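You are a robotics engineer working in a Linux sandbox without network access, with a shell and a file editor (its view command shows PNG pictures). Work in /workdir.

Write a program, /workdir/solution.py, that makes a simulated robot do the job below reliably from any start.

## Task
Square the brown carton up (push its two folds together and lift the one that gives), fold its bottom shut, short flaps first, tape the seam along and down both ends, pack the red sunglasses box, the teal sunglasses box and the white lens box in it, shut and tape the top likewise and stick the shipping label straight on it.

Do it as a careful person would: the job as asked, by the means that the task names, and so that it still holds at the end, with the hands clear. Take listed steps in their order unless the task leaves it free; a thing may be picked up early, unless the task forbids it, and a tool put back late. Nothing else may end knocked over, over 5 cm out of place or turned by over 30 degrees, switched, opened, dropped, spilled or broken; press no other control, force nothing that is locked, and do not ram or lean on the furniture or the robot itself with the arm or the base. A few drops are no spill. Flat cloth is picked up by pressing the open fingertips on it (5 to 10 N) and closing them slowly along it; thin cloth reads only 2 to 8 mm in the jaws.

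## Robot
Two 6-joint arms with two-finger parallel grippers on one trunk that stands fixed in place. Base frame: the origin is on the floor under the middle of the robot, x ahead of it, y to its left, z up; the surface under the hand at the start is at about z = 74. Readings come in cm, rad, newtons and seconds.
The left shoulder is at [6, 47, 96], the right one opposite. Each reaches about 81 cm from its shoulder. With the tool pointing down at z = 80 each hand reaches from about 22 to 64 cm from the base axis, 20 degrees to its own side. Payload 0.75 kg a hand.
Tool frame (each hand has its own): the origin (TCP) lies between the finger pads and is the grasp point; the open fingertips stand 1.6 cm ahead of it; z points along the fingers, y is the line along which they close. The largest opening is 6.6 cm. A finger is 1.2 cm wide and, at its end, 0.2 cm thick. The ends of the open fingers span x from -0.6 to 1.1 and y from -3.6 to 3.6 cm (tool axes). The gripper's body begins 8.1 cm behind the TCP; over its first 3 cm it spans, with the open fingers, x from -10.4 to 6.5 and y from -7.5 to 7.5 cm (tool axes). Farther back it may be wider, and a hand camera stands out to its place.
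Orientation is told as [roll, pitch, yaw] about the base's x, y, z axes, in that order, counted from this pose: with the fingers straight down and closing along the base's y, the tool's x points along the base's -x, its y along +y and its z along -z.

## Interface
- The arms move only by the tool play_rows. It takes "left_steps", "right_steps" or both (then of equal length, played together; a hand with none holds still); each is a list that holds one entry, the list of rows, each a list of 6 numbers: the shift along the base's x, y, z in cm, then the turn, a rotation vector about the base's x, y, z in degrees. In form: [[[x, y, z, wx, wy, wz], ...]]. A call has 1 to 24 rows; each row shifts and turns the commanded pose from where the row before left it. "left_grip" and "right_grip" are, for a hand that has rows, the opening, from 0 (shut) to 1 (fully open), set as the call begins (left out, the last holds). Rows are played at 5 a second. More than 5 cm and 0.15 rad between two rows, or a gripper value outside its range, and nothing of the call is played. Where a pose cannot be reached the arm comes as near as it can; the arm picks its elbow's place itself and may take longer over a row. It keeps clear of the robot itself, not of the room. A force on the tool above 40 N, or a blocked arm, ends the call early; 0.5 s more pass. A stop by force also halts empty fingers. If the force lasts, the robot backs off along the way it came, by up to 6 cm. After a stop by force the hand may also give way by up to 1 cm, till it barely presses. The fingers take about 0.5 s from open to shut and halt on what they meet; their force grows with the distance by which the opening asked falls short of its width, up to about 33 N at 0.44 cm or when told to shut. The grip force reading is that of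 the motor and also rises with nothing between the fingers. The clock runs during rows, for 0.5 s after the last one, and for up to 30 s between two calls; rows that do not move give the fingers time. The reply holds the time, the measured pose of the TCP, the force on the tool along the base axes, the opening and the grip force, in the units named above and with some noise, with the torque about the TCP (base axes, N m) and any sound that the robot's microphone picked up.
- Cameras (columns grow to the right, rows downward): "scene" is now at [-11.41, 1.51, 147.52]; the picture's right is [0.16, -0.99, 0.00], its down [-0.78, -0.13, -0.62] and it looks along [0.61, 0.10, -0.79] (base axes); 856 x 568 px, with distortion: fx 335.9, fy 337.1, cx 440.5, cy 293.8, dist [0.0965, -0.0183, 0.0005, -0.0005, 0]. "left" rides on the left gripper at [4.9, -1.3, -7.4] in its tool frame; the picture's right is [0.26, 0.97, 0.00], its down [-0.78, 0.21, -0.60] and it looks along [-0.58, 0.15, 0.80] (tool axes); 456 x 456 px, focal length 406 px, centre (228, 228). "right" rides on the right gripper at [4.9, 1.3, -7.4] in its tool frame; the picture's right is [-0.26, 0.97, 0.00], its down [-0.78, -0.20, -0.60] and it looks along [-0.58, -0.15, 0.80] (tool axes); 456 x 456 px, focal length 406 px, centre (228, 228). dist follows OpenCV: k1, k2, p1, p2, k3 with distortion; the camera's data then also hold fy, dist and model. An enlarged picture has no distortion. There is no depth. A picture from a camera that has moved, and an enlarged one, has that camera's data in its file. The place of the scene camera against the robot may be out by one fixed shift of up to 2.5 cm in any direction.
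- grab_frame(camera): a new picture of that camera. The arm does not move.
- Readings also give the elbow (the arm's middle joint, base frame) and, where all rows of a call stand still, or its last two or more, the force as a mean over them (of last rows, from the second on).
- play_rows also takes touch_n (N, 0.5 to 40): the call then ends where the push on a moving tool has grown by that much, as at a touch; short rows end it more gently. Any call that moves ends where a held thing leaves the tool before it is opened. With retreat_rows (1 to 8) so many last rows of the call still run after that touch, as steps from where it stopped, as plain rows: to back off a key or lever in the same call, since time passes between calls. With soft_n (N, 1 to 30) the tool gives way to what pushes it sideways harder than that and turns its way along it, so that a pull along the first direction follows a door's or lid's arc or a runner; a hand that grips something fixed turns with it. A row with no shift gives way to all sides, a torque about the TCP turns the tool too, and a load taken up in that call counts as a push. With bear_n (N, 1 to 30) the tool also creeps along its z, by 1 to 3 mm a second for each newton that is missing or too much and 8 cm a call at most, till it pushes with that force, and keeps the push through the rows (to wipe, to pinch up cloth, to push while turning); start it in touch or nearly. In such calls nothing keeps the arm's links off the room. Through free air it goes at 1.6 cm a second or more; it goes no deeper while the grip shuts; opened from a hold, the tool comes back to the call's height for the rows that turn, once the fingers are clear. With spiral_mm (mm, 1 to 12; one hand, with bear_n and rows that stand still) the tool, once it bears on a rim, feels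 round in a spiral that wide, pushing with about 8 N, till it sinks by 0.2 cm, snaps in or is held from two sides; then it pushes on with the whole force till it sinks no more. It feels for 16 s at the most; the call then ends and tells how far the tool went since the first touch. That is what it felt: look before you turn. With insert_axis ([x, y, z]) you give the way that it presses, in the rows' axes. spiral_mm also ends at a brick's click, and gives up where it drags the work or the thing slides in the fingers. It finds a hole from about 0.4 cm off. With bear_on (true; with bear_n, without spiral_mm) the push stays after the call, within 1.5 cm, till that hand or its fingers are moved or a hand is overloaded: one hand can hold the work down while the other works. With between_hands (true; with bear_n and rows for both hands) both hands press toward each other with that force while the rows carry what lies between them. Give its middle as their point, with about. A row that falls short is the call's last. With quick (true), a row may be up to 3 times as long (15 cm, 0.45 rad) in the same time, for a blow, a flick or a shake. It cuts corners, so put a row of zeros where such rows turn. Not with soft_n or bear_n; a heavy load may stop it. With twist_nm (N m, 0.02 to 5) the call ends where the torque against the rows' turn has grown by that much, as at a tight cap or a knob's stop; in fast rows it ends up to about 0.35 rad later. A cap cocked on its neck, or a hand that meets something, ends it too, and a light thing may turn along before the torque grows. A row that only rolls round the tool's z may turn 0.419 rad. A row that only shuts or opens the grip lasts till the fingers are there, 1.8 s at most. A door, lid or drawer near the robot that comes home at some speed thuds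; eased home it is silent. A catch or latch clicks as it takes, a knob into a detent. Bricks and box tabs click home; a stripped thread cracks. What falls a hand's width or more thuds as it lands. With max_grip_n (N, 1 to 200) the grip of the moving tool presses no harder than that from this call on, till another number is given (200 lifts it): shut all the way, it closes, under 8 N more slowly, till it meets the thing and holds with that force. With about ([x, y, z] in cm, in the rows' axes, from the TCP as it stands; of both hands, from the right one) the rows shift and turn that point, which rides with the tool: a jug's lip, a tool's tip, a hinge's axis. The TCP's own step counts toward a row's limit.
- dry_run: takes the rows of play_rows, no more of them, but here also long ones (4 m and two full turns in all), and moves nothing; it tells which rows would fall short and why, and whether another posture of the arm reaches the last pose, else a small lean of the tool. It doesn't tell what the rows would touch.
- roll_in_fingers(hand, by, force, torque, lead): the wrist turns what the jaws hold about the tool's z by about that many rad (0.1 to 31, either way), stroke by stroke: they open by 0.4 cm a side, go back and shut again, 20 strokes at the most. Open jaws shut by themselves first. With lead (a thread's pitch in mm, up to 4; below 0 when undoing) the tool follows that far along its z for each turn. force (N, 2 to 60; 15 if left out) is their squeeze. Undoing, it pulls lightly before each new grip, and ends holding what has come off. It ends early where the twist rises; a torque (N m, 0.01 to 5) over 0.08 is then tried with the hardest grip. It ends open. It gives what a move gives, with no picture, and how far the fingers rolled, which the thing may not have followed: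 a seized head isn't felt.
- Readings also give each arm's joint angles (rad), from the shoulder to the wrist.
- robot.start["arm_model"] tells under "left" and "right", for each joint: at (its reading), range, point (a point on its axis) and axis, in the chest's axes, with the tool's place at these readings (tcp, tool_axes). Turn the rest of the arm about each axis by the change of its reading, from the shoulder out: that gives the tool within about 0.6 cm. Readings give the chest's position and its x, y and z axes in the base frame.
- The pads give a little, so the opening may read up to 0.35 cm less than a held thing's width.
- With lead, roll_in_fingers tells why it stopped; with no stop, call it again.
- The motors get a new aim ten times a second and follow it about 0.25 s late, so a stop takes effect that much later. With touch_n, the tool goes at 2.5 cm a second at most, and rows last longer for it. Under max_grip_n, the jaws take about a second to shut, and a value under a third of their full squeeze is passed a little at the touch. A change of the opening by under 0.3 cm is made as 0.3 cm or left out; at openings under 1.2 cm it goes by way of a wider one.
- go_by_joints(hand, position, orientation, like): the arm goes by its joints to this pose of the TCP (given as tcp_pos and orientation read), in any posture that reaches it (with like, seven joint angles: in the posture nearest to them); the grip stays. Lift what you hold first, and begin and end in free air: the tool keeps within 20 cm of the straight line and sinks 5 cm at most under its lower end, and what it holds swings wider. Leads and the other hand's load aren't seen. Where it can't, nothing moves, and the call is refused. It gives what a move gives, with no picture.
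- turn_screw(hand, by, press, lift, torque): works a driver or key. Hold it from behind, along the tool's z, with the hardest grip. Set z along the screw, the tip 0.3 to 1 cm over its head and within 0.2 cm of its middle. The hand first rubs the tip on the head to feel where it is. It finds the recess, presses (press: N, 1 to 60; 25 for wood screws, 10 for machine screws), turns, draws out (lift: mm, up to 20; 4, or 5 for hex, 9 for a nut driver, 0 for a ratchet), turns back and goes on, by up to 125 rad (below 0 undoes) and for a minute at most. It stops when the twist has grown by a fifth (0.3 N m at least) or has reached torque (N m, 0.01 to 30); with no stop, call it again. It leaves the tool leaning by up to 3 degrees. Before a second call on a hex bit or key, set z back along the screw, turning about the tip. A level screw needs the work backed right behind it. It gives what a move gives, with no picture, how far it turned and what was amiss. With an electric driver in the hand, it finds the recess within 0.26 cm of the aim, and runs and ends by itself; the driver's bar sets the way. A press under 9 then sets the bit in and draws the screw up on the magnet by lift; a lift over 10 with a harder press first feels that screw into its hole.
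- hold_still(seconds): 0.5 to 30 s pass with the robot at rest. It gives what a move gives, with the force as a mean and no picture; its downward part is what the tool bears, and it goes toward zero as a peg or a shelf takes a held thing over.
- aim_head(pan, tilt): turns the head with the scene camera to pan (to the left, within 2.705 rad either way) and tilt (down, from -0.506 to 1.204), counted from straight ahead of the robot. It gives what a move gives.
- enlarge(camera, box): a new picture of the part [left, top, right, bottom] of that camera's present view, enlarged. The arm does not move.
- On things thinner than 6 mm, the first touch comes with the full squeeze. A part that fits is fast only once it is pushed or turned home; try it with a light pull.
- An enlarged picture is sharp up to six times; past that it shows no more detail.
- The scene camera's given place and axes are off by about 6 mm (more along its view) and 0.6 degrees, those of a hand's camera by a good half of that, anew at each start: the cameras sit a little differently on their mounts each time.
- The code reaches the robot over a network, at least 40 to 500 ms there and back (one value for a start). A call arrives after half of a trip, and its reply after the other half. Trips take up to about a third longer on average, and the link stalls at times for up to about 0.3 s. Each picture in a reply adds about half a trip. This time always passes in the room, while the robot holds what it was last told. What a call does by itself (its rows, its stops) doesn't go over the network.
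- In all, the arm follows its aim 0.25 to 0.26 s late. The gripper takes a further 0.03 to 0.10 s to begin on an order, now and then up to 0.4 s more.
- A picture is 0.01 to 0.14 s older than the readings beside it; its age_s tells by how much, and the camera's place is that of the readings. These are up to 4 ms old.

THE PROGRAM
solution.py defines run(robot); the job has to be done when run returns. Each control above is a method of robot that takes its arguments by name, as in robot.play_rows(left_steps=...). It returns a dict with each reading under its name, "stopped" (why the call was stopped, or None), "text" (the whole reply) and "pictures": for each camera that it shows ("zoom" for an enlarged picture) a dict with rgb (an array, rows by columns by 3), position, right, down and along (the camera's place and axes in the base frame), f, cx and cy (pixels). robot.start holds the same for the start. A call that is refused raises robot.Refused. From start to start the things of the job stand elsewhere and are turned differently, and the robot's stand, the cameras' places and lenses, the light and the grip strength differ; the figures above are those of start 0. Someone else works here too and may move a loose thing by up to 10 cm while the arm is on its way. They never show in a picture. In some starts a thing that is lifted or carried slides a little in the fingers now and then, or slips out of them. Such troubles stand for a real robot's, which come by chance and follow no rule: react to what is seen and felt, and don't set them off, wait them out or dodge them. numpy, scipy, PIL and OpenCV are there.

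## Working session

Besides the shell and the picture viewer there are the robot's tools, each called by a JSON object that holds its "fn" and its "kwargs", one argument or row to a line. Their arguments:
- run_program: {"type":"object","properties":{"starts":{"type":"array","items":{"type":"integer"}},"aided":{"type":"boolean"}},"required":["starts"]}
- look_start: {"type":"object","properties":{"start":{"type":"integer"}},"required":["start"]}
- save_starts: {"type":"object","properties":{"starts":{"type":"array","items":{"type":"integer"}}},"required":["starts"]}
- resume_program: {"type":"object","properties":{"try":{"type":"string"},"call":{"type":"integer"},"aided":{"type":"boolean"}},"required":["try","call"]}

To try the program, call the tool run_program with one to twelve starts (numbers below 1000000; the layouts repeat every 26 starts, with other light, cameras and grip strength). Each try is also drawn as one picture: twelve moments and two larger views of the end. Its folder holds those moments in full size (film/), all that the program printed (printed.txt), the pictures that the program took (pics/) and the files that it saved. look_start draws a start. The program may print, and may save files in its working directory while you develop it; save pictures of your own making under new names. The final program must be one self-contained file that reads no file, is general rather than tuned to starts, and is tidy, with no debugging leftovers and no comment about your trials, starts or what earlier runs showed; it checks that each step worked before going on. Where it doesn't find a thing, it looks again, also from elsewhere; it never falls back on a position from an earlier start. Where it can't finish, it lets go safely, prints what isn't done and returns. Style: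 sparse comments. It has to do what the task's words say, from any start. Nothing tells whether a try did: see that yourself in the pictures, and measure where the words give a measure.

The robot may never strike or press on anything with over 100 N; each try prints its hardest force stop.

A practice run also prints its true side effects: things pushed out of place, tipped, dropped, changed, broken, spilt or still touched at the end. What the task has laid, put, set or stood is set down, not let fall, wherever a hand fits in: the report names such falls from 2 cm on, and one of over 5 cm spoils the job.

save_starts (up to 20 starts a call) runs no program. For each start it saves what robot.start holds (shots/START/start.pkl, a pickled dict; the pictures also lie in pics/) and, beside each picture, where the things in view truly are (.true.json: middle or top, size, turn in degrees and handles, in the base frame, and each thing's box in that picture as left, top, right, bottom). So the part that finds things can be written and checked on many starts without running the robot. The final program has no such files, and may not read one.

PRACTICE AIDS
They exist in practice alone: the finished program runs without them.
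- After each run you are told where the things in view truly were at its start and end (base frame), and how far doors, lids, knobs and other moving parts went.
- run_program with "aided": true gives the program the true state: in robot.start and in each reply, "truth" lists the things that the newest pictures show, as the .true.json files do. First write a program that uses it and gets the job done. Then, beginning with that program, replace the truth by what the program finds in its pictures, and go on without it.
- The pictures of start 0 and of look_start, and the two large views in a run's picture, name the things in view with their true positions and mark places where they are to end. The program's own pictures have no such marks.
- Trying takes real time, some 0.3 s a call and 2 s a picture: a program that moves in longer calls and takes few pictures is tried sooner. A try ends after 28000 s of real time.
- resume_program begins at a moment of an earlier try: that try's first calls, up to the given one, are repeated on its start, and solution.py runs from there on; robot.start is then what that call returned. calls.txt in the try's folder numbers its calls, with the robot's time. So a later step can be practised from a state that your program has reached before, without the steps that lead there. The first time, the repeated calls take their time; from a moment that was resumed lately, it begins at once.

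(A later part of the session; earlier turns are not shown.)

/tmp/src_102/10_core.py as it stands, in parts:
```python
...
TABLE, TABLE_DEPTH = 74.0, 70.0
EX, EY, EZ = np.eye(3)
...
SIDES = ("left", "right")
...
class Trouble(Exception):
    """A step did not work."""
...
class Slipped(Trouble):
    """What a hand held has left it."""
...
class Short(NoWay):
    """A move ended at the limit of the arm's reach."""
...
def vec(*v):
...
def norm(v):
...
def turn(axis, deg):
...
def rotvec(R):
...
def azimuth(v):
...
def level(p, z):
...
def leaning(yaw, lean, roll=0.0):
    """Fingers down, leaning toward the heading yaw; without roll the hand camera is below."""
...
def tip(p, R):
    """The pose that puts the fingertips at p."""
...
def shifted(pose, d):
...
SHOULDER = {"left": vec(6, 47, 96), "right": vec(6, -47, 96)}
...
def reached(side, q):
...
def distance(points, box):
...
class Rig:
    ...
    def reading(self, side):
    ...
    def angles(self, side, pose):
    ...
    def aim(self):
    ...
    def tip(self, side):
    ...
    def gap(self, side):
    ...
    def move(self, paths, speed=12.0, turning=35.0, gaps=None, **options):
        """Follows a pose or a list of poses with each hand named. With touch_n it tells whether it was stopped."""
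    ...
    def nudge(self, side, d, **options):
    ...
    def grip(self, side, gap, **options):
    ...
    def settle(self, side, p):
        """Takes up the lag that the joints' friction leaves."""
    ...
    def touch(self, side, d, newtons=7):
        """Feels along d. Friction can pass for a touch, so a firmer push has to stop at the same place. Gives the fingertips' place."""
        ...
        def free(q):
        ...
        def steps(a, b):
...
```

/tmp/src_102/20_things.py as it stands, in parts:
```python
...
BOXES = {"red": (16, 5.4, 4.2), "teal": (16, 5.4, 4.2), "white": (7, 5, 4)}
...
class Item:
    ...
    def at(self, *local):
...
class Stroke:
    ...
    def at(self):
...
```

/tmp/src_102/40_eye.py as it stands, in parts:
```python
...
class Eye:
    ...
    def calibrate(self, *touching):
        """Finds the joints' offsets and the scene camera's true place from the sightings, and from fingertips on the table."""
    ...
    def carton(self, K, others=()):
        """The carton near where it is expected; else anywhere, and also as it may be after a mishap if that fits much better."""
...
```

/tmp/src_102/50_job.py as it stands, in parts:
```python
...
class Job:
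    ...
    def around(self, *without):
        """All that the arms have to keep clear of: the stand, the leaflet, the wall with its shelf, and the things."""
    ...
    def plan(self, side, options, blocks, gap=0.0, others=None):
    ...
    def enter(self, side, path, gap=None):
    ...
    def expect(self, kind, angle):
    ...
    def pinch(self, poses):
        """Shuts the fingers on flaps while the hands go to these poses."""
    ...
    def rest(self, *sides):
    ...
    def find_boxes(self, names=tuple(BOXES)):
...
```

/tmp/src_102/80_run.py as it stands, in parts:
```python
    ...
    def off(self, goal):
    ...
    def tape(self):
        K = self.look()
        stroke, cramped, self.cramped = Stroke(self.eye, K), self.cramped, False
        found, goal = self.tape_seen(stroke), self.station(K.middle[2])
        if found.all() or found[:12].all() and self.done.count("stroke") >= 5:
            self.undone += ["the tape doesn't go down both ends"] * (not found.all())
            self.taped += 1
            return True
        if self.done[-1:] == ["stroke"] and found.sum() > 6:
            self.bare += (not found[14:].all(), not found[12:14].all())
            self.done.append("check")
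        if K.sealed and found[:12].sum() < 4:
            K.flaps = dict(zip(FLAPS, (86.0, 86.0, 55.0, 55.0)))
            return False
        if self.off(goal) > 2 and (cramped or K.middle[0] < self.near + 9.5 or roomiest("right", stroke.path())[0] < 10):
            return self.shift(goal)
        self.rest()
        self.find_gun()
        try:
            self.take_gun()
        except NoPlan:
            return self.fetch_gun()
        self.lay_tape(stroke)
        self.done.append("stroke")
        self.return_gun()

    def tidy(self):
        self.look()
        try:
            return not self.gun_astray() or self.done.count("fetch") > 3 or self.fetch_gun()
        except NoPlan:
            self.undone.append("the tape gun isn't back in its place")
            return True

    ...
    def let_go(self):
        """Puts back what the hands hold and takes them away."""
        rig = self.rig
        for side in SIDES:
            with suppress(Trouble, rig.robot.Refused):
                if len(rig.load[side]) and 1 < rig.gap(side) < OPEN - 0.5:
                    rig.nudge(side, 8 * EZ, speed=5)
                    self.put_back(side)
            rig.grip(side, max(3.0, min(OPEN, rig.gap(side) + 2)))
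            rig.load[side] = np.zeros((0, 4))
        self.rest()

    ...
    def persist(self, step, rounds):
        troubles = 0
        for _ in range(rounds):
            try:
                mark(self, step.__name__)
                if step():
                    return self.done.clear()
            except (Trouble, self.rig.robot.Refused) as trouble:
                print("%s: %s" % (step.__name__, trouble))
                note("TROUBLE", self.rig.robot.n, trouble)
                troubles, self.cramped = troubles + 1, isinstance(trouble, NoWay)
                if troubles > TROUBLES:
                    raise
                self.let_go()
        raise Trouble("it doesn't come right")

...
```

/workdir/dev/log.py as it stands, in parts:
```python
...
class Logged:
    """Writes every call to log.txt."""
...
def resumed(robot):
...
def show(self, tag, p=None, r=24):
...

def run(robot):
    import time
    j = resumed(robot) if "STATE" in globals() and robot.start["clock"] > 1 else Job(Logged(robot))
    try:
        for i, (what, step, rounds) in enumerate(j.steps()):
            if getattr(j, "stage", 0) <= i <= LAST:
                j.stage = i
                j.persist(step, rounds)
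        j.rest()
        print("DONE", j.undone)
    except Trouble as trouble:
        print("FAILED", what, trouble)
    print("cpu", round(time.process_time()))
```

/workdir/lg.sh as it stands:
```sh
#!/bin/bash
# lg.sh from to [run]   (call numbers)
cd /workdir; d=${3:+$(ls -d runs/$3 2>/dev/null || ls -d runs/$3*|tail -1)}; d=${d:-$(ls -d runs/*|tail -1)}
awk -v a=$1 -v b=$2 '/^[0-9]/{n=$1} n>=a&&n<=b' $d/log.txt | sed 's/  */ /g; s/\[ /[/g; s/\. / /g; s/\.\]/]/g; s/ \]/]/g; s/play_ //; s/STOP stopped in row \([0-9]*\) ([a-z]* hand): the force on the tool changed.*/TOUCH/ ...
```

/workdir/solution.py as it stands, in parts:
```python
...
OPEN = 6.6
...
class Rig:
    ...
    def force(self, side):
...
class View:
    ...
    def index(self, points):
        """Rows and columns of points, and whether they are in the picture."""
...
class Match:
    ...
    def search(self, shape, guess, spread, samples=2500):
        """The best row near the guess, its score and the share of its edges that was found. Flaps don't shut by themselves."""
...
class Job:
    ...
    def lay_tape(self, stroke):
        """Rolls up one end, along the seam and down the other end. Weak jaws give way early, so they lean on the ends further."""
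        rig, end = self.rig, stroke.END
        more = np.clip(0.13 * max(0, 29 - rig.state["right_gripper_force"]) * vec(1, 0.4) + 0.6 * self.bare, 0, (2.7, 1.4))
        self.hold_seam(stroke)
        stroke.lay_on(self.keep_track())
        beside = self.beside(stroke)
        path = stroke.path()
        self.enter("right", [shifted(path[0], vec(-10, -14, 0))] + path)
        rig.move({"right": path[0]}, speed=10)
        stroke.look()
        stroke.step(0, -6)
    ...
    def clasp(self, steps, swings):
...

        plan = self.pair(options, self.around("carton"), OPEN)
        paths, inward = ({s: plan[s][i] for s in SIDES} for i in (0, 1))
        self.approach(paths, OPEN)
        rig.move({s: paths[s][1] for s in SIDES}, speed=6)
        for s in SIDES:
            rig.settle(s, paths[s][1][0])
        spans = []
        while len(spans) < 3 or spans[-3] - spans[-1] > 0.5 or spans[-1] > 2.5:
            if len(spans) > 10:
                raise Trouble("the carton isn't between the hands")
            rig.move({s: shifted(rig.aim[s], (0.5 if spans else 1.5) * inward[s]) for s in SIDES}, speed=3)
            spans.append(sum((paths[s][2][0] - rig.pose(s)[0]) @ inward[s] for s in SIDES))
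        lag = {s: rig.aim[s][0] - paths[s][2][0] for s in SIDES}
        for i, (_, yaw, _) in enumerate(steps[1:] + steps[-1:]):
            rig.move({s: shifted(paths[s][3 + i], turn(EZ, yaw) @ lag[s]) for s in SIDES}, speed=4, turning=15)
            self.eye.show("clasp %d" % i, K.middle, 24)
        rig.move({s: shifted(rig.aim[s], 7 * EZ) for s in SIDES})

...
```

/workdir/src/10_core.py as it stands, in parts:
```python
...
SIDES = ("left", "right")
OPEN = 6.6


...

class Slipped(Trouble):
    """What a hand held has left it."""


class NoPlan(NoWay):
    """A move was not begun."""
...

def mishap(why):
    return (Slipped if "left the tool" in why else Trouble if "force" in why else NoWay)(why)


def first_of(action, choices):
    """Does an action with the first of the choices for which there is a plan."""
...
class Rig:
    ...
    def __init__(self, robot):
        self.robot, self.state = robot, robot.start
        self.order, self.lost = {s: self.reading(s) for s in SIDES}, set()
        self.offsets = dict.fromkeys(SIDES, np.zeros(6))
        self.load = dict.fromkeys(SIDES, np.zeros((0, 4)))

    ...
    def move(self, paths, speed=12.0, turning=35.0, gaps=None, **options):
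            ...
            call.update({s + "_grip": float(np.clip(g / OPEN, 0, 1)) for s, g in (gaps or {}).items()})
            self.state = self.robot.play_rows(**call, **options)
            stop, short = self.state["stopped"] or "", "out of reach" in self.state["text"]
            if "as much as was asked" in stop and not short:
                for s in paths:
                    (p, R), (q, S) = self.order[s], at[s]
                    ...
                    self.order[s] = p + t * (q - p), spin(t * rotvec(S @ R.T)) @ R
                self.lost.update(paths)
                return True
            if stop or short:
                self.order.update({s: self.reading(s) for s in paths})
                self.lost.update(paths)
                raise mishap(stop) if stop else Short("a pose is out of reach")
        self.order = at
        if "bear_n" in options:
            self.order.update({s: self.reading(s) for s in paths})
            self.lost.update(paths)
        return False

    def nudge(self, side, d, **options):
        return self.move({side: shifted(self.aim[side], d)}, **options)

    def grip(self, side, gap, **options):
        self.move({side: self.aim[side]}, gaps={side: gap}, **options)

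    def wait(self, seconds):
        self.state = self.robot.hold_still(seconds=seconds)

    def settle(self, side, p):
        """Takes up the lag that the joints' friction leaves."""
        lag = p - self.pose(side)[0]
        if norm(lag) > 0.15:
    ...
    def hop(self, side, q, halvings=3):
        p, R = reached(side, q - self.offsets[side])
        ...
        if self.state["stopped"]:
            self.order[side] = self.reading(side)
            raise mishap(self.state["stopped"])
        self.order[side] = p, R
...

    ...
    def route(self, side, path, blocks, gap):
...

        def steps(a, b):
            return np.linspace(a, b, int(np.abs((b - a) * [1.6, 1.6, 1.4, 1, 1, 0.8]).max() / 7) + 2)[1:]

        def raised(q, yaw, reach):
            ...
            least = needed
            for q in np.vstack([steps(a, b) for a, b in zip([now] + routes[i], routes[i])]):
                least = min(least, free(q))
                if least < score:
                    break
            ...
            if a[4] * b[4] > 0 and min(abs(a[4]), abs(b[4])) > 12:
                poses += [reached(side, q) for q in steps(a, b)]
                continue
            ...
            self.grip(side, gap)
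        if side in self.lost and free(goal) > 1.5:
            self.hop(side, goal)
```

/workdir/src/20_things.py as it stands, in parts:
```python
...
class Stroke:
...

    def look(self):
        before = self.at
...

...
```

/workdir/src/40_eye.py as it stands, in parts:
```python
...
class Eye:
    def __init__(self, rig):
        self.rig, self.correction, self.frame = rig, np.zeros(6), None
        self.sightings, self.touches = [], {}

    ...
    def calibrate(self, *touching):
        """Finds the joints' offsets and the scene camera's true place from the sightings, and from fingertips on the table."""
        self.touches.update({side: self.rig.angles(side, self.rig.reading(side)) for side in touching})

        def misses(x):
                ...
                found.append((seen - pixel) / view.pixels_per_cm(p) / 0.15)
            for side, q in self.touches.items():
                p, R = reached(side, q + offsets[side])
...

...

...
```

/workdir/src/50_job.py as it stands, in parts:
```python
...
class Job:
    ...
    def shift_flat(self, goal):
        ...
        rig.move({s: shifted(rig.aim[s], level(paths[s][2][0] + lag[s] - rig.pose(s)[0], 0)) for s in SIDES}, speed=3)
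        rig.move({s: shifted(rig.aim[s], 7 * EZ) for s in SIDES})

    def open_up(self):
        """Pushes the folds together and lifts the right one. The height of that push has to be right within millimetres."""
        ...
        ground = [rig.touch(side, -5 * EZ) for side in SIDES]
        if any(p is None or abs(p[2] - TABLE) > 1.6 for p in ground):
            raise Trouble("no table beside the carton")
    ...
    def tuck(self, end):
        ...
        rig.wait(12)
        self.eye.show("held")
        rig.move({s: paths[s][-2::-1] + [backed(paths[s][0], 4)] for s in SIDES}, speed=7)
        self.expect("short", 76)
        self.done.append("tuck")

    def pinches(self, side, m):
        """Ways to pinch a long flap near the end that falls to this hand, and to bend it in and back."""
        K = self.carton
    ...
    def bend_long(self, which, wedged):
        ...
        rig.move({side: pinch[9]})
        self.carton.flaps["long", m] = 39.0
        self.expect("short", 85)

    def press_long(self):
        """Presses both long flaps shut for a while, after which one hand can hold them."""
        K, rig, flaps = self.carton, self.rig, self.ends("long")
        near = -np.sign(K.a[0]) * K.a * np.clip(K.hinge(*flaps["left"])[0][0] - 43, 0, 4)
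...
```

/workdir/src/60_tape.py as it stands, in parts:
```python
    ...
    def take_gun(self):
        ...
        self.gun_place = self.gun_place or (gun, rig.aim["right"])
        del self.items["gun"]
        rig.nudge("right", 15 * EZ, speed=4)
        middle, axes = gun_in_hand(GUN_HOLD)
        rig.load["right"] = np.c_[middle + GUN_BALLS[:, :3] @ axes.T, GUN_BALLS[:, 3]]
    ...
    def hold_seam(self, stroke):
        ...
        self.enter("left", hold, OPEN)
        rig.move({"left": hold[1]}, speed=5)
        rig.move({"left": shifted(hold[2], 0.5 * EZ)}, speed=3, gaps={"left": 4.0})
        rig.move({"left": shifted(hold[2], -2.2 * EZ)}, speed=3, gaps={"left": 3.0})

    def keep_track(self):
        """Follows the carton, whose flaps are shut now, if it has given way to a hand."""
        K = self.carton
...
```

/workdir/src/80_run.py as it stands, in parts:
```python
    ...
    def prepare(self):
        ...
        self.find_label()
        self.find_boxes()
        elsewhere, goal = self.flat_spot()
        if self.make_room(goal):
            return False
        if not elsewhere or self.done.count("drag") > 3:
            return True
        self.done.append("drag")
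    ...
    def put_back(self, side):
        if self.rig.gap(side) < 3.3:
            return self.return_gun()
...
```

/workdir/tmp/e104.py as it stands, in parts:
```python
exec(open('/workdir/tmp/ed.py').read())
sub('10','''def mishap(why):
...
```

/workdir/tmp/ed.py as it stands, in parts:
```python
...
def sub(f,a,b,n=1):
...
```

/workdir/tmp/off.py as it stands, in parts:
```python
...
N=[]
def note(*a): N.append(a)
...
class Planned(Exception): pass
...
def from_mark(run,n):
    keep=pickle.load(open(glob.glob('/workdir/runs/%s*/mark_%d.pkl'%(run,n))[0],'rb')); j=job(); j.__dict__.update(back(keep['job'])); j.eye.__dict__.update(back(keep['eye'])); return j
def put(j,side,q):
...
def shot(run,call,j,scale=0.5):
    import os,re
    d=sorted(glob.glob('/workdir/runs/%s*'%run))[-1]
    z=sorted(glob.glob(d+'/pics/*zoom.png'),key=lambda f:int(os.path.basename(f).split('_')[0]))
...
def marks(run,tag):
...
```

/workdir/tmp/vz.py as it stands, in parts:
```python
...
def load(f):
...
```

View /workdir/tmp/m.png

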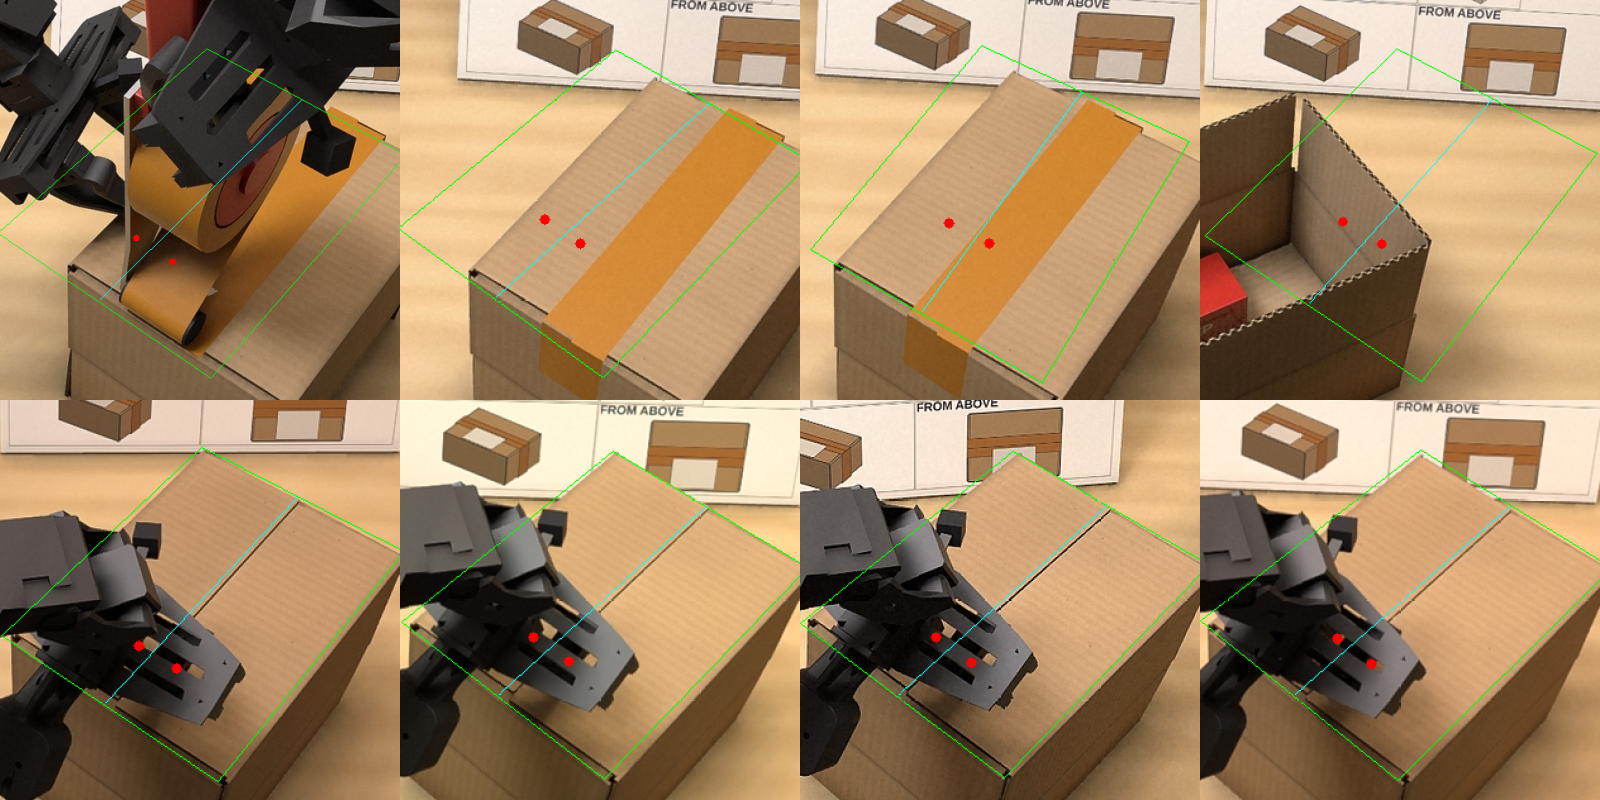

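```bash
cd /workdir && cat tmp/ed.py && sed -i "s|glob.glob('/workdir/runs/%s\*'%run))\[-1\]|glob.glob('/workdir/runs/%s'%run) or glob.glob('/workdir/runs/%s*'%run))[-1]|; s|glob.glob('/workdir/runs/%s\*/mark_%d.pkl'%(run,n))|(glob.glob('/workdir/runs/%s/mark_%d.pkl'%(run,n)) or glob.glob('/workdir/runs/%s*/mark_%d.pkl'%(run,n)))|" tmp/off.py
cat > tmp/e105.py <<'EOF'
exec(open('/workdir/tmp/ed.py').read())
sub('10','''def mishap(why):
    return (Slipped if "left the tool" in why else Trouble if "force" in why else NoWay)(why)


''','')
sub('10','''class Slipped(Trouble):
    """What a hand held has left it."""


''','')
sub('10','''                self.lost.update(paths)
                return True
            if stop or short:
                self.order.update({s: self.reading(s) for s in paths})
                self.lost.update(paths)
                raise mishap(stop) if stop else Short("a pose is out of reach")
        self.order = at
        if "bear_n" in options:
            self.order.update({s: self.reading(s) for s in paths})
            self.lost.update(paths)
        return False
''','''                self.lost.update(paths)
                return True
            if stop:
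                raise self.mishap(stop)
            if short:
                self.lose_track(paths)
                if any(norm(self.order[s][0] - at[s][0]) > 1.5 or norm(rotvec(self.order[s][1] @ at[s][1].T)) > 9 for s in paths):
                    raise Short("a pose is out of reach")
                return False
        self.order = at
        return False

    def lose_track(self, sides):
        self.order.update({s: self.reading(s) for s in sides})
        self.lost.update(sides)

    def mishap(self, why):
        """A stop resets the orders of both hands."""
        self.lose_track(SIDES)
        for side in SIDES:
            if "left the tool" in why and side + " hand" in why:
                self.load[side] = NO_LOAD
        return (Trouble if "left the tool" in why or "force" in why else NoWay)(why)
''')
sub('10','''            self.order[side] = self.reading(side)
            raise mishap(self.state["stopped"])''','''            raise self.mishap(self.state["stopped"])''')
sub('10','OPEN = 6.6\n','OPEN, NO_LOAD = 6.6, np.zeros((0, 4))\n')
sub('10','dict.fromkeys(SIDES, np.zeros((0, 4)))','dict.fromkeys(SIDES, NO_LOAD)')
import re,glob
for f in glob.glob('/workdir/src/[5-8]*.py'):
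    s=open(f).read(); open(f,'w').write(s.replace('np.zeros((0, 4))','NO_LOAD'))
sub('10','''        def steps(a, b):
            return np.linspace(a, b, int(np.abs((b - a) * [1.6, 1.6, 1.4, 1, 1, 0.8]).max() / 7) + 2)[1:]
''','''        def length(a, b):
            return np.abs((b - a) * [1.6, 1.6, 1.4, 1, 1, 0.8]).max() + 1e-6

        def rooms_along(route):
            for a, b in zip([now] + route, route):
                t = 0.0
                while t < 1:
                    room = free(a + t * (b - a))
                    yield room
                    t += np.clip(1.5 * room, 2, 7) / length(a, b)
''')
sub('10','''            for q in np.vstack([steps(a, b) for a, b in zip([now] + routes[i], routes[i])]):
                least = min(least, free(q))
''','''            for room in rooms_along(routes[i]):
                least = min(least, room)
''')
sub('10','poses += [reached(side, q) for q in steps(a, b)]','poses += [reached(side, q) for q in np.linspace(a, b, int(length(a, b) / 7) + 2)[1:]]')
sub('10','''        if side in self.lost and free(goal) > 1.5:''','''        astray = not len(self.load[side]) and norm(self.reading(side)[0] - self.order[side][0]) > 2
        if (side in self.lost or astray) and free(goal) > 1.5:''')
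# bend_long
sub('50','''        self.eye.show("held")
        rig.move({side: pinch[7:9]}, speed=5, turning=20)
        rig.grip(side, 2.5)
        rig.move({side: pinch[9]})
        self.carton.flaps["long", m] = 39.0
        self.expect("short", 85)
''','''        self.carton.flaps["long", m] = 39.0
        self.expect("short", 85)
        rig.move({side: pinch[7:9]}, speed=5, turning=20)
        rig.grip(side, 2.5)
        rig.move({side: pinch[9]})
''')
# clasp
sub('60','''        rig.move({s: shifted(rig.aim[s], 7 * EZ) for s in SIDES})

    def shift''','''        rig.move({s: [shifted(rig.aim[s], z * EZ - 3 * turn(EZ, steps[-1][1]) @ inward[s]) for z in (3, 7)] for s in SIDES})

    def shift''')
# hold
sub('60','''        rig.move({"left": hold[1]}, speed=5)
        rig.move({"left": shifted(hold[2], 0.5 * EZ)}, speed=3, gaps={"left": 4.0})
        rig.move({"left": shifted(hold[2], -2.2 * EZ)}, speed=3, gaps={"left": 3.0})
''','''        rig.move({"left": hold[1]}, speed=5)
        rig.settle("left", hold[1][0])
        aside = level(rig.aim["left"][0] - hold[1][0], 0)
        rig.move({"left": shifted(hold[2], aside + 0.5 * EZ)}, speed=3, gaps={"left": 4.0})
        rig.move({"left": shifted(hold[2], aside - 2.2 * EZ)}, speed=3, gaps={"left": 3.0})
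''') if 0 else None
sub('60','''speed=3, gaps={"left": 3.0})
''','''speed=3, gaps={"left": 3.0})
        if rig.tip("left")[2] > stroke.origin[2] + 1.5:
            raise Trouble("the long flaps don't go down")
''')
sub('60','''        del self.items["gun"]
        rig.nudge("right", 15 * EZ, speed=4)''','''        del self.items["gun"]
        self.source["right"] = None
        rig.nudge("right", 15 * EZ, speed=4)''')
sub('80','''        if self.rig.gap(side) < 3.3:''','''        if self.source[side] is None:''')
# table touches
sub('40','self.sightings, self.touches = [], {}','self.sightings, self.touches = [], []')
sub('40','''self.touches.update({side: self.rig.angles(side, self.rig.reading(side)) for side in touching})''','''self.touches += [(side, self.rig.angles(side, self.rig.reading(side))) for side in touching]''')
sub('40','for side, q in self.touches.items():','for side, q in self.touches:')
sub('50','abs(p[2] - TABLE) > 1.6 for p in ground','abs(p[2] - TABLE) > 2 for p in ground')
sub('80','''    def look(self):''','''    def feel_table(self, side, about):
        """Touches a free place on the table, which tells how far along the camera's view the fingertips truly are."""
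        rig, things, options = self.rig, self.around(), []
        for x, y in product(np.arange(max(self.near + 5, 26), 56, 3), np.arange(self.edge - 5, self.edge - 116, -3)):
            p = vec(x, y, TABLE)
            room = min(distance(p + EZ, b) for b in things)
            for roll in (0, 90, 180, 270) if room > 3.5 else ():
                R = leaning(azimuth(p - SHOULDER[side]), 10, roll)
                options.append((norm(level(p - about, 0)) / 15 + max(0, 6 - room) / 2, [tip(p + 10 * EZ, R), tip(p, R)]))
        path = self.plan(side, options, things)
        self.enter(side, path, 0)
        rig.move({side: shifted(path[1], 3.5 * EZ)}, speed=8)
        p = rig.touch(side, -6.5 * EZ)
        note("table", side, p)
        if p is not None and abs(p[2] - TABLE) < 2.5:
            self.eye.calibrate(side)
        rig.nudge(side, 8 * EZ)
        self.rest(side)

    def look(self):''')
sub('80','''        self.find_boxes()
        elsewhere''','''        self.find_boxes()
        if "feel" not in self.done:
            self.done.append("feel")
            self.feel_table("left", np.mean([self.items[name].centre for name in BOXES], axis=0))
            return self.feel_table("right", self.items["gun"].at(-10, 6, 0))
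        elsewhere''')
EOF
python3 tmp/e105.py && grep -n "Slipped\|bear_n\|mishap(" src/[1-8]*.py; grep -h -o "STOP stopped.*" runs/10[12]_start*/log.txt | grep -v "as much as" | sed 's/row [0-9]*//' | sort | uniq -c | cut -c1-200
W=140 ./lg.sh 425 440 102_start5 | grep -v enlar; grep -B3 "out of reach" runs/102_start{5,9}/notes.txt | cut -c1-150
```

```text
import re
def sub(f,a,b,n=1):
    p='/workdir/'+(f if '/' in f else __import__('glob').glob('/workdir/src/%s*'%f)[0][9:]); s=open(p).read()
    assert s.count(a)>=1,(f,a[:60]); assert n==0 or s.count(a)==n,(f,s.count(a),a[:60])
    open(p,'w').write(s.replace(a,b))
def fn(f,name,new):
    """replace a method or function by name"""
    p='/workdir/'+(f if '/' in f else __import__('glob').glob('/workdir/src/%s*'%f)[0][9:]); L=open(p).read().split('\n')
    want=len(new.lstrip('\n'))-len(new.lstrip('\n').lstrip(' ')) if new.strip() else 4
    i=[k for k,l in enumerate(L) if re.match(r' {%d}def %s\('%(want,name),l)]; assert len(i)==1,(name,i); i=i[0]
    j=i+1
    while j<len(L) and (not L[j].strip() or len(L[j])-len(L[j].lstrip())>want): j+=1
    k=j
    while not L[k-1].strip(): k-=1
    L[i:(k if new.strip() else j)]=new.strip('\n').split('\n') if new.strip() else []
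    open(p,'w').write('\n'.join(L))
src/10_core.py:315:                raise self.mishap(stop)
src/10_core.py:328:    def mishap(self, why):
src/10_core.py:381:            raise self.mishap(self.state["stopped"])
      3 STOP stopped (left hand): the arm was blocked (hand on the other arm); the commanded pose is now the measured one 
      2 STOP stopped in  (left hand): the held thing left the tool; the commanded pose is now the measured one 
      1 STOP stopped in  (right hand): the arm was blocked (hand on something outside); the commanded pose is now the measured one 
      2 STOP stopped in  (right hand): the held thing left the tool; the commanded pose is now the measured one 
425 L d[1.1 -1 0] tip[30.9 -7.5 92.9] F[-2 3 -1] g6.6 R d[-1.1 1.1 -0] tip[47.5 -23.5 91.9] F[6 1 -2] g6.5 
426 L d[0.4 -0.3 0] tip[31.1 -7.8 92.7] F[-3 5 1] g6.6 R d[-0.4 0.4 -0] tip[47.3 -23.3 92] F[7 -2 -1] g6.5 
427 L d[0.4 -0.3 0] tip[31.5 -8.2 92.7] F[-4 7 0] g6.6 R d[-0.4 0.4 -0] tip[47.1 -23.1 92.1] F[7 -2 -1] g6.5 
428 L d[0.4 -0.3 0] tip[31.6 -8.5 92.7] F[-7 12 2] g6.6 R d[-0.4 0.4 -0] tip[47 -23.2 92.1] F[11 -7 -1] g6.6 
429 L d[0.4 -0.3 0] tip[31.7 -8.8 92.6] F[-12 19 3] g6.6 R d[-0.4 0.4 -0] tip[47.1 -23.4 92.2] F[14 -11 1] g6.5 
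430 L d[0.1 0 2.5] tip[31.9 -8.7 93] F[-7 9 -3] g6.6 R d[-0 -0 2.5] tip[46.9 -23.4 94] F[6 -8 -3] g6.6 
431 L d[0.4 -2.1 0.1] tip[32.1 -10.8 94.4] F[-10 12 -0] g6.6 R d[1.5 -1 0] tip[48.2 -24.3 95.8] F[5 -8 0] g6.6 
432 L d[-0.1 -0 -2.5] tip[32.2 -11.2 92.8] F[-10 9 2] g6.6 R d[0 0 -2.5] tip[48.7 -24.4 93.9] F[12 -10 4] g6.6 
433 L d[-3.5 2.8 -0] tip[29.7 -8.2 91.3] F[1 -4 -2] g6.6 R d[3.4 -2.9 -0] tip[50.7 -25.7 93.5] F[-6 -2 0] g6.5 
435 L d[0.2 0.1 7.1] tip[29.7 -8.4 97.8] F[0 1 -2] g6.6 R d[-0.1 -0.1 7] tip[51 -26 98.3] F[0 0 -3] g6.5 
MARK tape
436 L d[-1.7 60 6] tip[27.5 52.5 105.9] F[3 -1 -0] g6.6 
437 R d[-24.9 -24.4 6.1] tip[26.8 -51.5 106.2] F[3 -0 1] g6.5 
440 L d[0 0 0] tip[27.3 52.5 105.9] F[1 1 -0] g6.6 
runs/102_start5/notes.txt-   held [ -2.32  -0.46 -15.44   6.18] 0.6085329194934936
runs/102_start5/notes.txt-   held [ -2.5   -0.56 -15.43   6.57] 0.5650755995291331
runs/102_start5/notes.txt-   held [ -2.5   -0.4  -16.01   3.79] 0.559848139126149
runs/102_start5/notes.txt:   TROUBLE 533 the seam runs out of reach
--
runs/102_start9/notes.txt-   held [-1.67 -0.44 -0.01  2.27] 0.6641745887393237
runs/102_start9/notes.txt-   held [-1.61 -0.44  0.05  2.73] 0.6661318402121004
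runs/102_start9/notes.txt-   held [-1.37 -0.48 -0.2   0.8 ] 0.7499686960543193
runs/102_start9/notes.txt:   TROUBLE 469 the seam runs out of reach
```

```bash
cd /workdir && grep -n "blocked" runs/102_start5/log.txt | cut -c1-120; n=$(grep "blocked" runs/102_start5/log.txt | cut -d' ' -f1); W=110 ./lg.sh $((n-7)) $((n+3)) 102_start5 | grep -v enlar; echo; W=110 ./lg.sh 522 534 102_start5 | grep -v enlar; echo; W=110 ./lg.sh 460 470 102_start9 | grep -v enlar; grep -E "WALL|LOOK" runs/102_start5/notes.txt | sed -n '14,22p' | sed 's/  */ /g' | cut -c1-130;  grep -E "held|WALL" runs/102_start5/notes.txt | sed -n '1,30p' | sed 's/  */ /g' | cut -c1-40 | paste - - -
```

```text
419:403 play_  L d[ 0.3 -0.4  0. ] tip[31.6 -7.4 93. ] F[-1. -1.  0.] g6.6 R d[-0.3  0.4 -0. ] tip[ 49.5 -25.6  91.8] F[
396 L d[0.3 -0.5 0.9] tip[30.7 -3.6 92.7] F[-2 3 1] g6.6 
397 R d[0.1 0.3 0.4] tip[47.9 -23.3 92.8] F[-2 -3 0] g6.5 
398 L d[1 -1.2 0] tip[31 -4.7 92.6] F[-15 23 3] g6.4 R d[-0.9 1.2 -0] tip[48.4 -24 92] F[17 -18 2] g6.3 
399 L d[0.3 -0.4 0] tip[31.1 -5.1 92.5] F[-18 27 4] g6.3 R d[-0.3 0.4 -0] tip[48.5 -24.2 91.8] F[22 -22 2] g6.
400 L d[0.3 -0.4 0] tip[31.2 -5.6 92.6] F[-18 27 4] g6.3 R d[-0.3 0.4 -0] tip[48.7 -24.5 91.8] F[21 -22 2] g6.
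401 L d[0.3 -0.4 0] tip[31.3 -6.2 92.6] F[-19 27 4] g6.3 R d[-0.3 0.4 -0] tip[48.9 -24.9 91.8] F[24 -24 1] g6.
402 L d[0.3 -0.4 0] tip[31.4 -6.7 92.7] F[-19 26 4] g6.3 R d[-0.3 0.4 -0] tip[49 -25.2 91.8] F[25 -25 1] g6.3 
403 L d[0.3 -0.4 0] tip[31.6 -7.4 93] F[-1 -1 0] g6.6 R d[-0.3 0.4 -0] tip[49.5 -25.6 91.8] F[1 1 0] g6.5 STOP
404 {left_grip: 1.0} L d[0 -0 0] tip[31.6 -7.4 93] F[-0 -1 -0] g6.6 
405 {right_grip: 1.0} R d[0 -0 -0] tip[49.5 -25.6 91.8] F[1 -1 0] g6.5 
406 L d[-1.4 1.3 1.6] tip[30.4 -6.2 93.6] F[1 -4 -1] g6.6 

523 R d[-1.7 1.7 0.6] tip[38.3 -9.2 112.7] F[-1 -4 -1] g2.2 
525 R d[-3.8 3.5 0.1] tip[34.4 -5.8 112.7] F[-1 -3 -0] g2.2 
527 R d[-2.7 2.5 -0] tip[31.7 -3.2 112.7] F[-1 -5 -1] g2.2 
529 R d[-3 2.8 -0] tip[28.9 -0.5 112.6] F[0 -4 -2] g2.2 
531 R d[-2.5 2.6 -0.1] tip[26.1 2.3 111.8] F[-0 -6 -7] g2.2 
533 R d[0.1 0.3 4.5] tip[26.1 2.8 116.4] F[-1 -4 -7] g2.2 
534 {left_grip: 0.9} L d[0 0 -0] tip[40.9 -9.3 93.2] F[-2 3 15] g5.9 

460 R d[-2.2 2.3 -0] tip[31.8 -4.2 112.8] F[-0 -5 -1] g2.2 
462 R d[-1.8 1.2 0] tip[30.1 -3 112.7] F[-0 -4 -1] g2.2 
464 R d[-0.3 0.2 -0] tip[29.5 -2.5 112.3] F[-1 -2 -5] g2.2 
466 R d[0.1 -0.1 4.5] tip[29.4 -2.5 116.4] F[-1 -4 -8] g2.2 
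467 R d[-10.9 10 -7.7] tip[19.3 6.8 108.8] F[0 -7 -6] g2.2 
468 R d[-2.7 2.5 -1.9] tip[16.7 9.3 107] F[1 -8 -6] g2.2 
470 {left_grip: 0.91} L d[0 0 0] tip[38.7 -7 93.8] F[1 -1 14] g5.8 
 LOOK 384 z88 [ 40.4 -12. -50.4 89.8 84.3 87.7 53. 53.5] | truth [33.6, -17.6, 87.6] -51.0 {fb53, rb88, ft0, rt1}
 LOOK 387 z88 [ 40.6 -12.1 -50.2 89.8 86.1 91.2 56.6 52.8] | truth [33.6, -17.6, 87.6] -51.0 {fb53, rb88}
 LOOK 417 z88 [ 40.1 -14.3 -42.8 89.2 85.3 87. 49.2 53.1] | truth [33.9, -20.7, 87.6] -44.0 {fb50, rb88, ft1}
 LOOK 438 z88 [ 40.7 -17.1 -47.9 89.4 87.5 88.8 40.8 54.1] | truth [33.9, -23.0, 87.6] -49.0 {lb87, fb43, lw90, bb52, rb88, bw90, 
 WALL 484 aim [ -9.72 -1.12 -4.77 114. ] free [-11.44 -0.01 -7.73] true [-11.44 -0.01 -7.73] rise 113 axis [-0.01 1. 0.04]
 LOOK 553 z88 [ 32.3 -6.8 -43.7 89.4 90. 90. 90. 90. ] | truth [26.1, -13.0, 87.6] -45.0 {fb90, rb90, rw90}
 LOOK 578 z88 [ 40.7 -15.9 -38.5 89.4 90. 90. 90. 90. ] | truth [35.2, -22.7, 87.6] -39.0 {lb90, fb90, bb90, rb90, bw90, ft0, bt1,
 WALL 623 aim [-11.13 -0.96 -2.85 114. ] free [-13.21 0.02 -5.98] true [-13.42 0.19 -5.8 ] rise 113 axis [-0.01 1. 0.05]
 WALL 683 aim [10.25 -0.41 -0.83 30. ] free [11.84 -0.1 -3.26] true [12.44 0.37 -3.09] rise 31 axis [0.01 1. 0.04]
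 held [ -0.9 -0.53 -10.01 -0.58] 0.77650	 held [ -0.87 -0.54 -10.76 0.07] 0.66163	 held [-0.09 -0.38 -7.94 7.92] 0.3811024
 held [ -0.86 -0.62 -10.52 -0.89] 0.6592	 held [ -0.85 -0.53 -11.39 -1.78] 0.6295	 held [ -0.58 -0.63 -11.06 -1.51] 0.5545
 WALL 484 aim [ -9.72 -1.12 -4.77 114. ]	 held [-1.32 -0.51 -8.59 0.2 ] 0.7228181	 held [-0.94 -0.5 -9.69 -1.11] 0.7612534
 held [-1.1 -0.63 -8.63 -0.14] 0.7589989	 held [-1.06 -0.58 -9.14 -0.54] 0.761429	 held [-0.97 -0.71 -8.78 -1.06] 0.760903
 held [-1.21 -0.64 -8.99 -0.27] 0.714728	 held [-0.77 -0.6 -9.37 1.05] 0.64337183	 held [ -0.73 -0.96 -11.2 9.28] 0.613543
 held [ -1.42 -0.67 -13.44 13.98] 0.6294	 held [ -2.12 -0.64 -12. 5.07] 0.6897262	 held [ -1.76 -0.91 -12.1 9.18] 0.603874
 held [ -1.52 -0.94 -13.87 5.93] 0.66968	 held [ -2.06 -0.61 -14.56 6.53] 0.61295	 held [ -2.32 -0.46 -15.44 6.18] 0.60853
 held [ -2.5 -0.56 -15.43 6.57] 0.565075	 held [ -2.5 -0.4 -16.01 3.79] 0.5598481	 held [ -0.82 -0.5 -11.55 -0.68] 0.77490
 held [ 0.57 -0.45 -12.97 0.09] 0.503223	 held [ -0.53 0.24 -10.15 20.96] 0.63942	 held [ -1. -0.49 -11.48 0.75] 0.7158767
 held [-0.49 -0.91 -9.58 -3.48] 0.564666	 held [ -0.73 -0.6 -11.66 1.12] 0.595929	 WALL 623 aim [-11.13 -0.96 -2.85 114. ]
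```

```bash
cd /workdir && cat > tmp/e106.py <<'EOF'
exec(open('/workdir/tmp/ed.py').read())
sub('60','''        while len(spans) < 3 or spans[-3] - spans[-1] > 0.5 or spans[-1] > 2.5:
            if len(spans) > 10:
''','''        while len(spans) < 3 or spans[-3] - spans[-1] > 0.5 or spans[-1] > 2.5:
            if spans and spans[-1] < 5 and min(-rig.force(s) @ inward[s] for s in SIDES) > 19:
                break
            if len(spans) > 10:
''')
sub('60','''more = np.clip(0.13 * max(0, 29 - rig.state["right_gripper_force"]) * vec(1, 0.4) + 0.6 * self.bare, 0, (2.7, 1.4))''',
'''weakness = np.clip(33 - rig.state["right_gripper_force"], 0, 6)
        more = np.minimum(weakness * vec(0.16, 0.04) + 0.6 * self.bare, (2.7, 1.4))''')
sub('80','troubles > TROUBLES','troubles > 6')
s=open('/workdir/src/80_run.py').read()
s+='''
    def work(self):
        """Does the steps in their order, and gives what isn't done."""
        steps = self.steps()
        for i, (what, step, rounds) in enumerate(steps):
            try:
                self.persist(step, rounds)
            except (Trouble, self.rig.robot.Refused) as trouble:
                self.undone += ["%s (%s)" % (what, trouble)] + [later[0] for later in steps[i + 1:]]
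                break
        with suppress(Trouble, self.rig.robot.Refused):
            self.let_go()
        return self.undone
'''
open('/workdir/src/80_run.py','w').write(s)
sub('80','''            rig.grip(side, max(3.0, min(OPEN, rig.gap(side) + 2)))
''','''            with suppress(Trouble):
                rig.grip(side, max(3.0, min(OPEN, rig.gap(side) + 2)))
''')
sub('80','''                    raise
                self.let_go()''','''                    raise
                with suppress(Trouble):
                    self.let_go()''')
sub('80','''["the tape doesn't go down both ends"]''','''["tape down both ends"]''')
sub('80','''self.undone.append("the tape gun isn't back in its place")''','''self.undone.append("put the tape gun back")''')
open('/workdir/dev/main.py','w').write('''

def run(robot):
    undone = Job(robot).work()
    print("Not done: " + "; ".join(undone) if undone else "The carton is packed, taped and labelled.")
''')
s=open('/workdir/dev/log.py').read()
i=s.index('def run(robot)')
s=s[:i]+'''def run(robot):
    import time
    j = resumed(robot) if "STATE" in globals() and robot.start["clock"] > 1 else Job(Logged(robot))
    steps, persist = j.steps()[getattr(j, "stage", 0):LAST + 1], j.persist
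    Job.steps = lambda self: steps
    count = iter(range(getattr(j, "stage", 0), 99))

    def staged(self, step, rounds):
        self.stage = next(count)
        return persist(step, rounds)
    Job.persist = staged
    print("UNDONE", j.work(), "cpu", round(time.process_time()))
'''
open('/workdir/dev/log.py','w').write(s)
EOF
python3 tmp/e106.py
cat > final.py <<'EOF'
"""Builds the final solution.py: src without the logging lines."""
import ast, glob, re
s = "".join(open(f).read() for f in sorted(glob.glob('/workdir/src/[0-9]*.py'))) + open('/workdir/dev/main.py').read()
L = [l for l in s.split('\n') if not re.match(r'\s*(note|mark|self\.eye\.show|self\.show)\(', l)]
s = '\n'.join(L)
ast.parse(s)
assert not re.search(r'\b(note|mark|show)\(', s)
open('/workdir/solution.py', 'w').write(s)
print(len(L), 'lines')
EOF
python3 final.py && ./b.sh dev/log.py && python3 - <<'EOF'
import ast,builtins
src=open('/workdir/solution.py').read(); t=ast.parse(src)
names={n.id for n in ast.walk(t) if isinstance(n,ast.Name) and isinstance(n.ctx,ast.Store)}|{n.name for n in ast.walk(t) if isinstance(n,(ast.FunctionDef,ast.ClassDef,ast.ExceptHandler))}|{a.arg for n in ast.walk(t) if isinstance(n,ast.arguments) for a in n.args+n.kwonlyargs+[x for x in (n.vararg,n.kwarg) if x]}|{(a.asname or a.name) for n in ast.walk(t) if isinstance(n,(ast.Import,ast.ImportFrom)) for a in n.names}|set(dir(builtins))
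print({n.id for n in ast.walk(t) if isinstance(n,ast.Name)}-names)
EOF
cat > tmp/c2.py <<'EOF'
exec(open('/workdir/tmp/off.py').read())
for st in (1,3,5,8,10,12):
    run='102_start%d'%st
    j=from_mark(run,marks(run,'prepare')[1] if st!=8 else marks(run,'stand')[0] if 0 else marks(run,'prepare')[-1])
    if not j.items: continue
    got=[]
    def enter(side,path,gap=None): got.append(path[1][0]); raise Planned()
    j.enter=enter; t=time.time()
    for side,about in (('left',np.mean([j.items[n].centre for n in BOXES if n in j.items],axis=0)),('right',j.items['gun'].at(-10,6,0))):
        try: j.feel_table(side,about)
        except Planned: print(st,side,about,got[-1],N[-1][2],round(time.time()-t,1))
EOF
python3 tmp/c2.py
```

```text
2435 lines
{'STATE'}
1 left [45.1 16.6 76.1] [44.8 20.4 75.6] 2.0 0.1
1 right [ 34.4 -49.3  76.9] [ 35.7 -48.7  75.6] 1.3 0.1
3 left [45.3  5.9 76.1] [40.8  9.2 75.6] 1.92 0.1
3 right [ 38.4 -48.   76.9] [ 37.8 -62.9  75.6] 1.97 0.1
5 left [48.9 26.9 76.1] [52.7 25.6 75.6] 2.0 0.0
5 right [ 41.6 -42.7  76.9] [ 40.7 -43.5  75.6] 1.9 0.1
10 left [47.1 14.9 76.1] [44.8 22.1 75.6] 2.0 0.1
10 right [ 39.  -51.5  76.9] [ 38.7 -53.   75.6] 1.71 0.2
12 left [44.  10.5 76.1] [38.3 16.7 75.6] 2.0 0.1
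12 right [ 44.3 -52.8  76.9] [ 47.2 -55.4  75.6] 2.0 0.1
```

```bash
cd /workdir && rm -rf /tmp/src_103 && cp -r src /tmp/src_103
```

```text
(no output)
```

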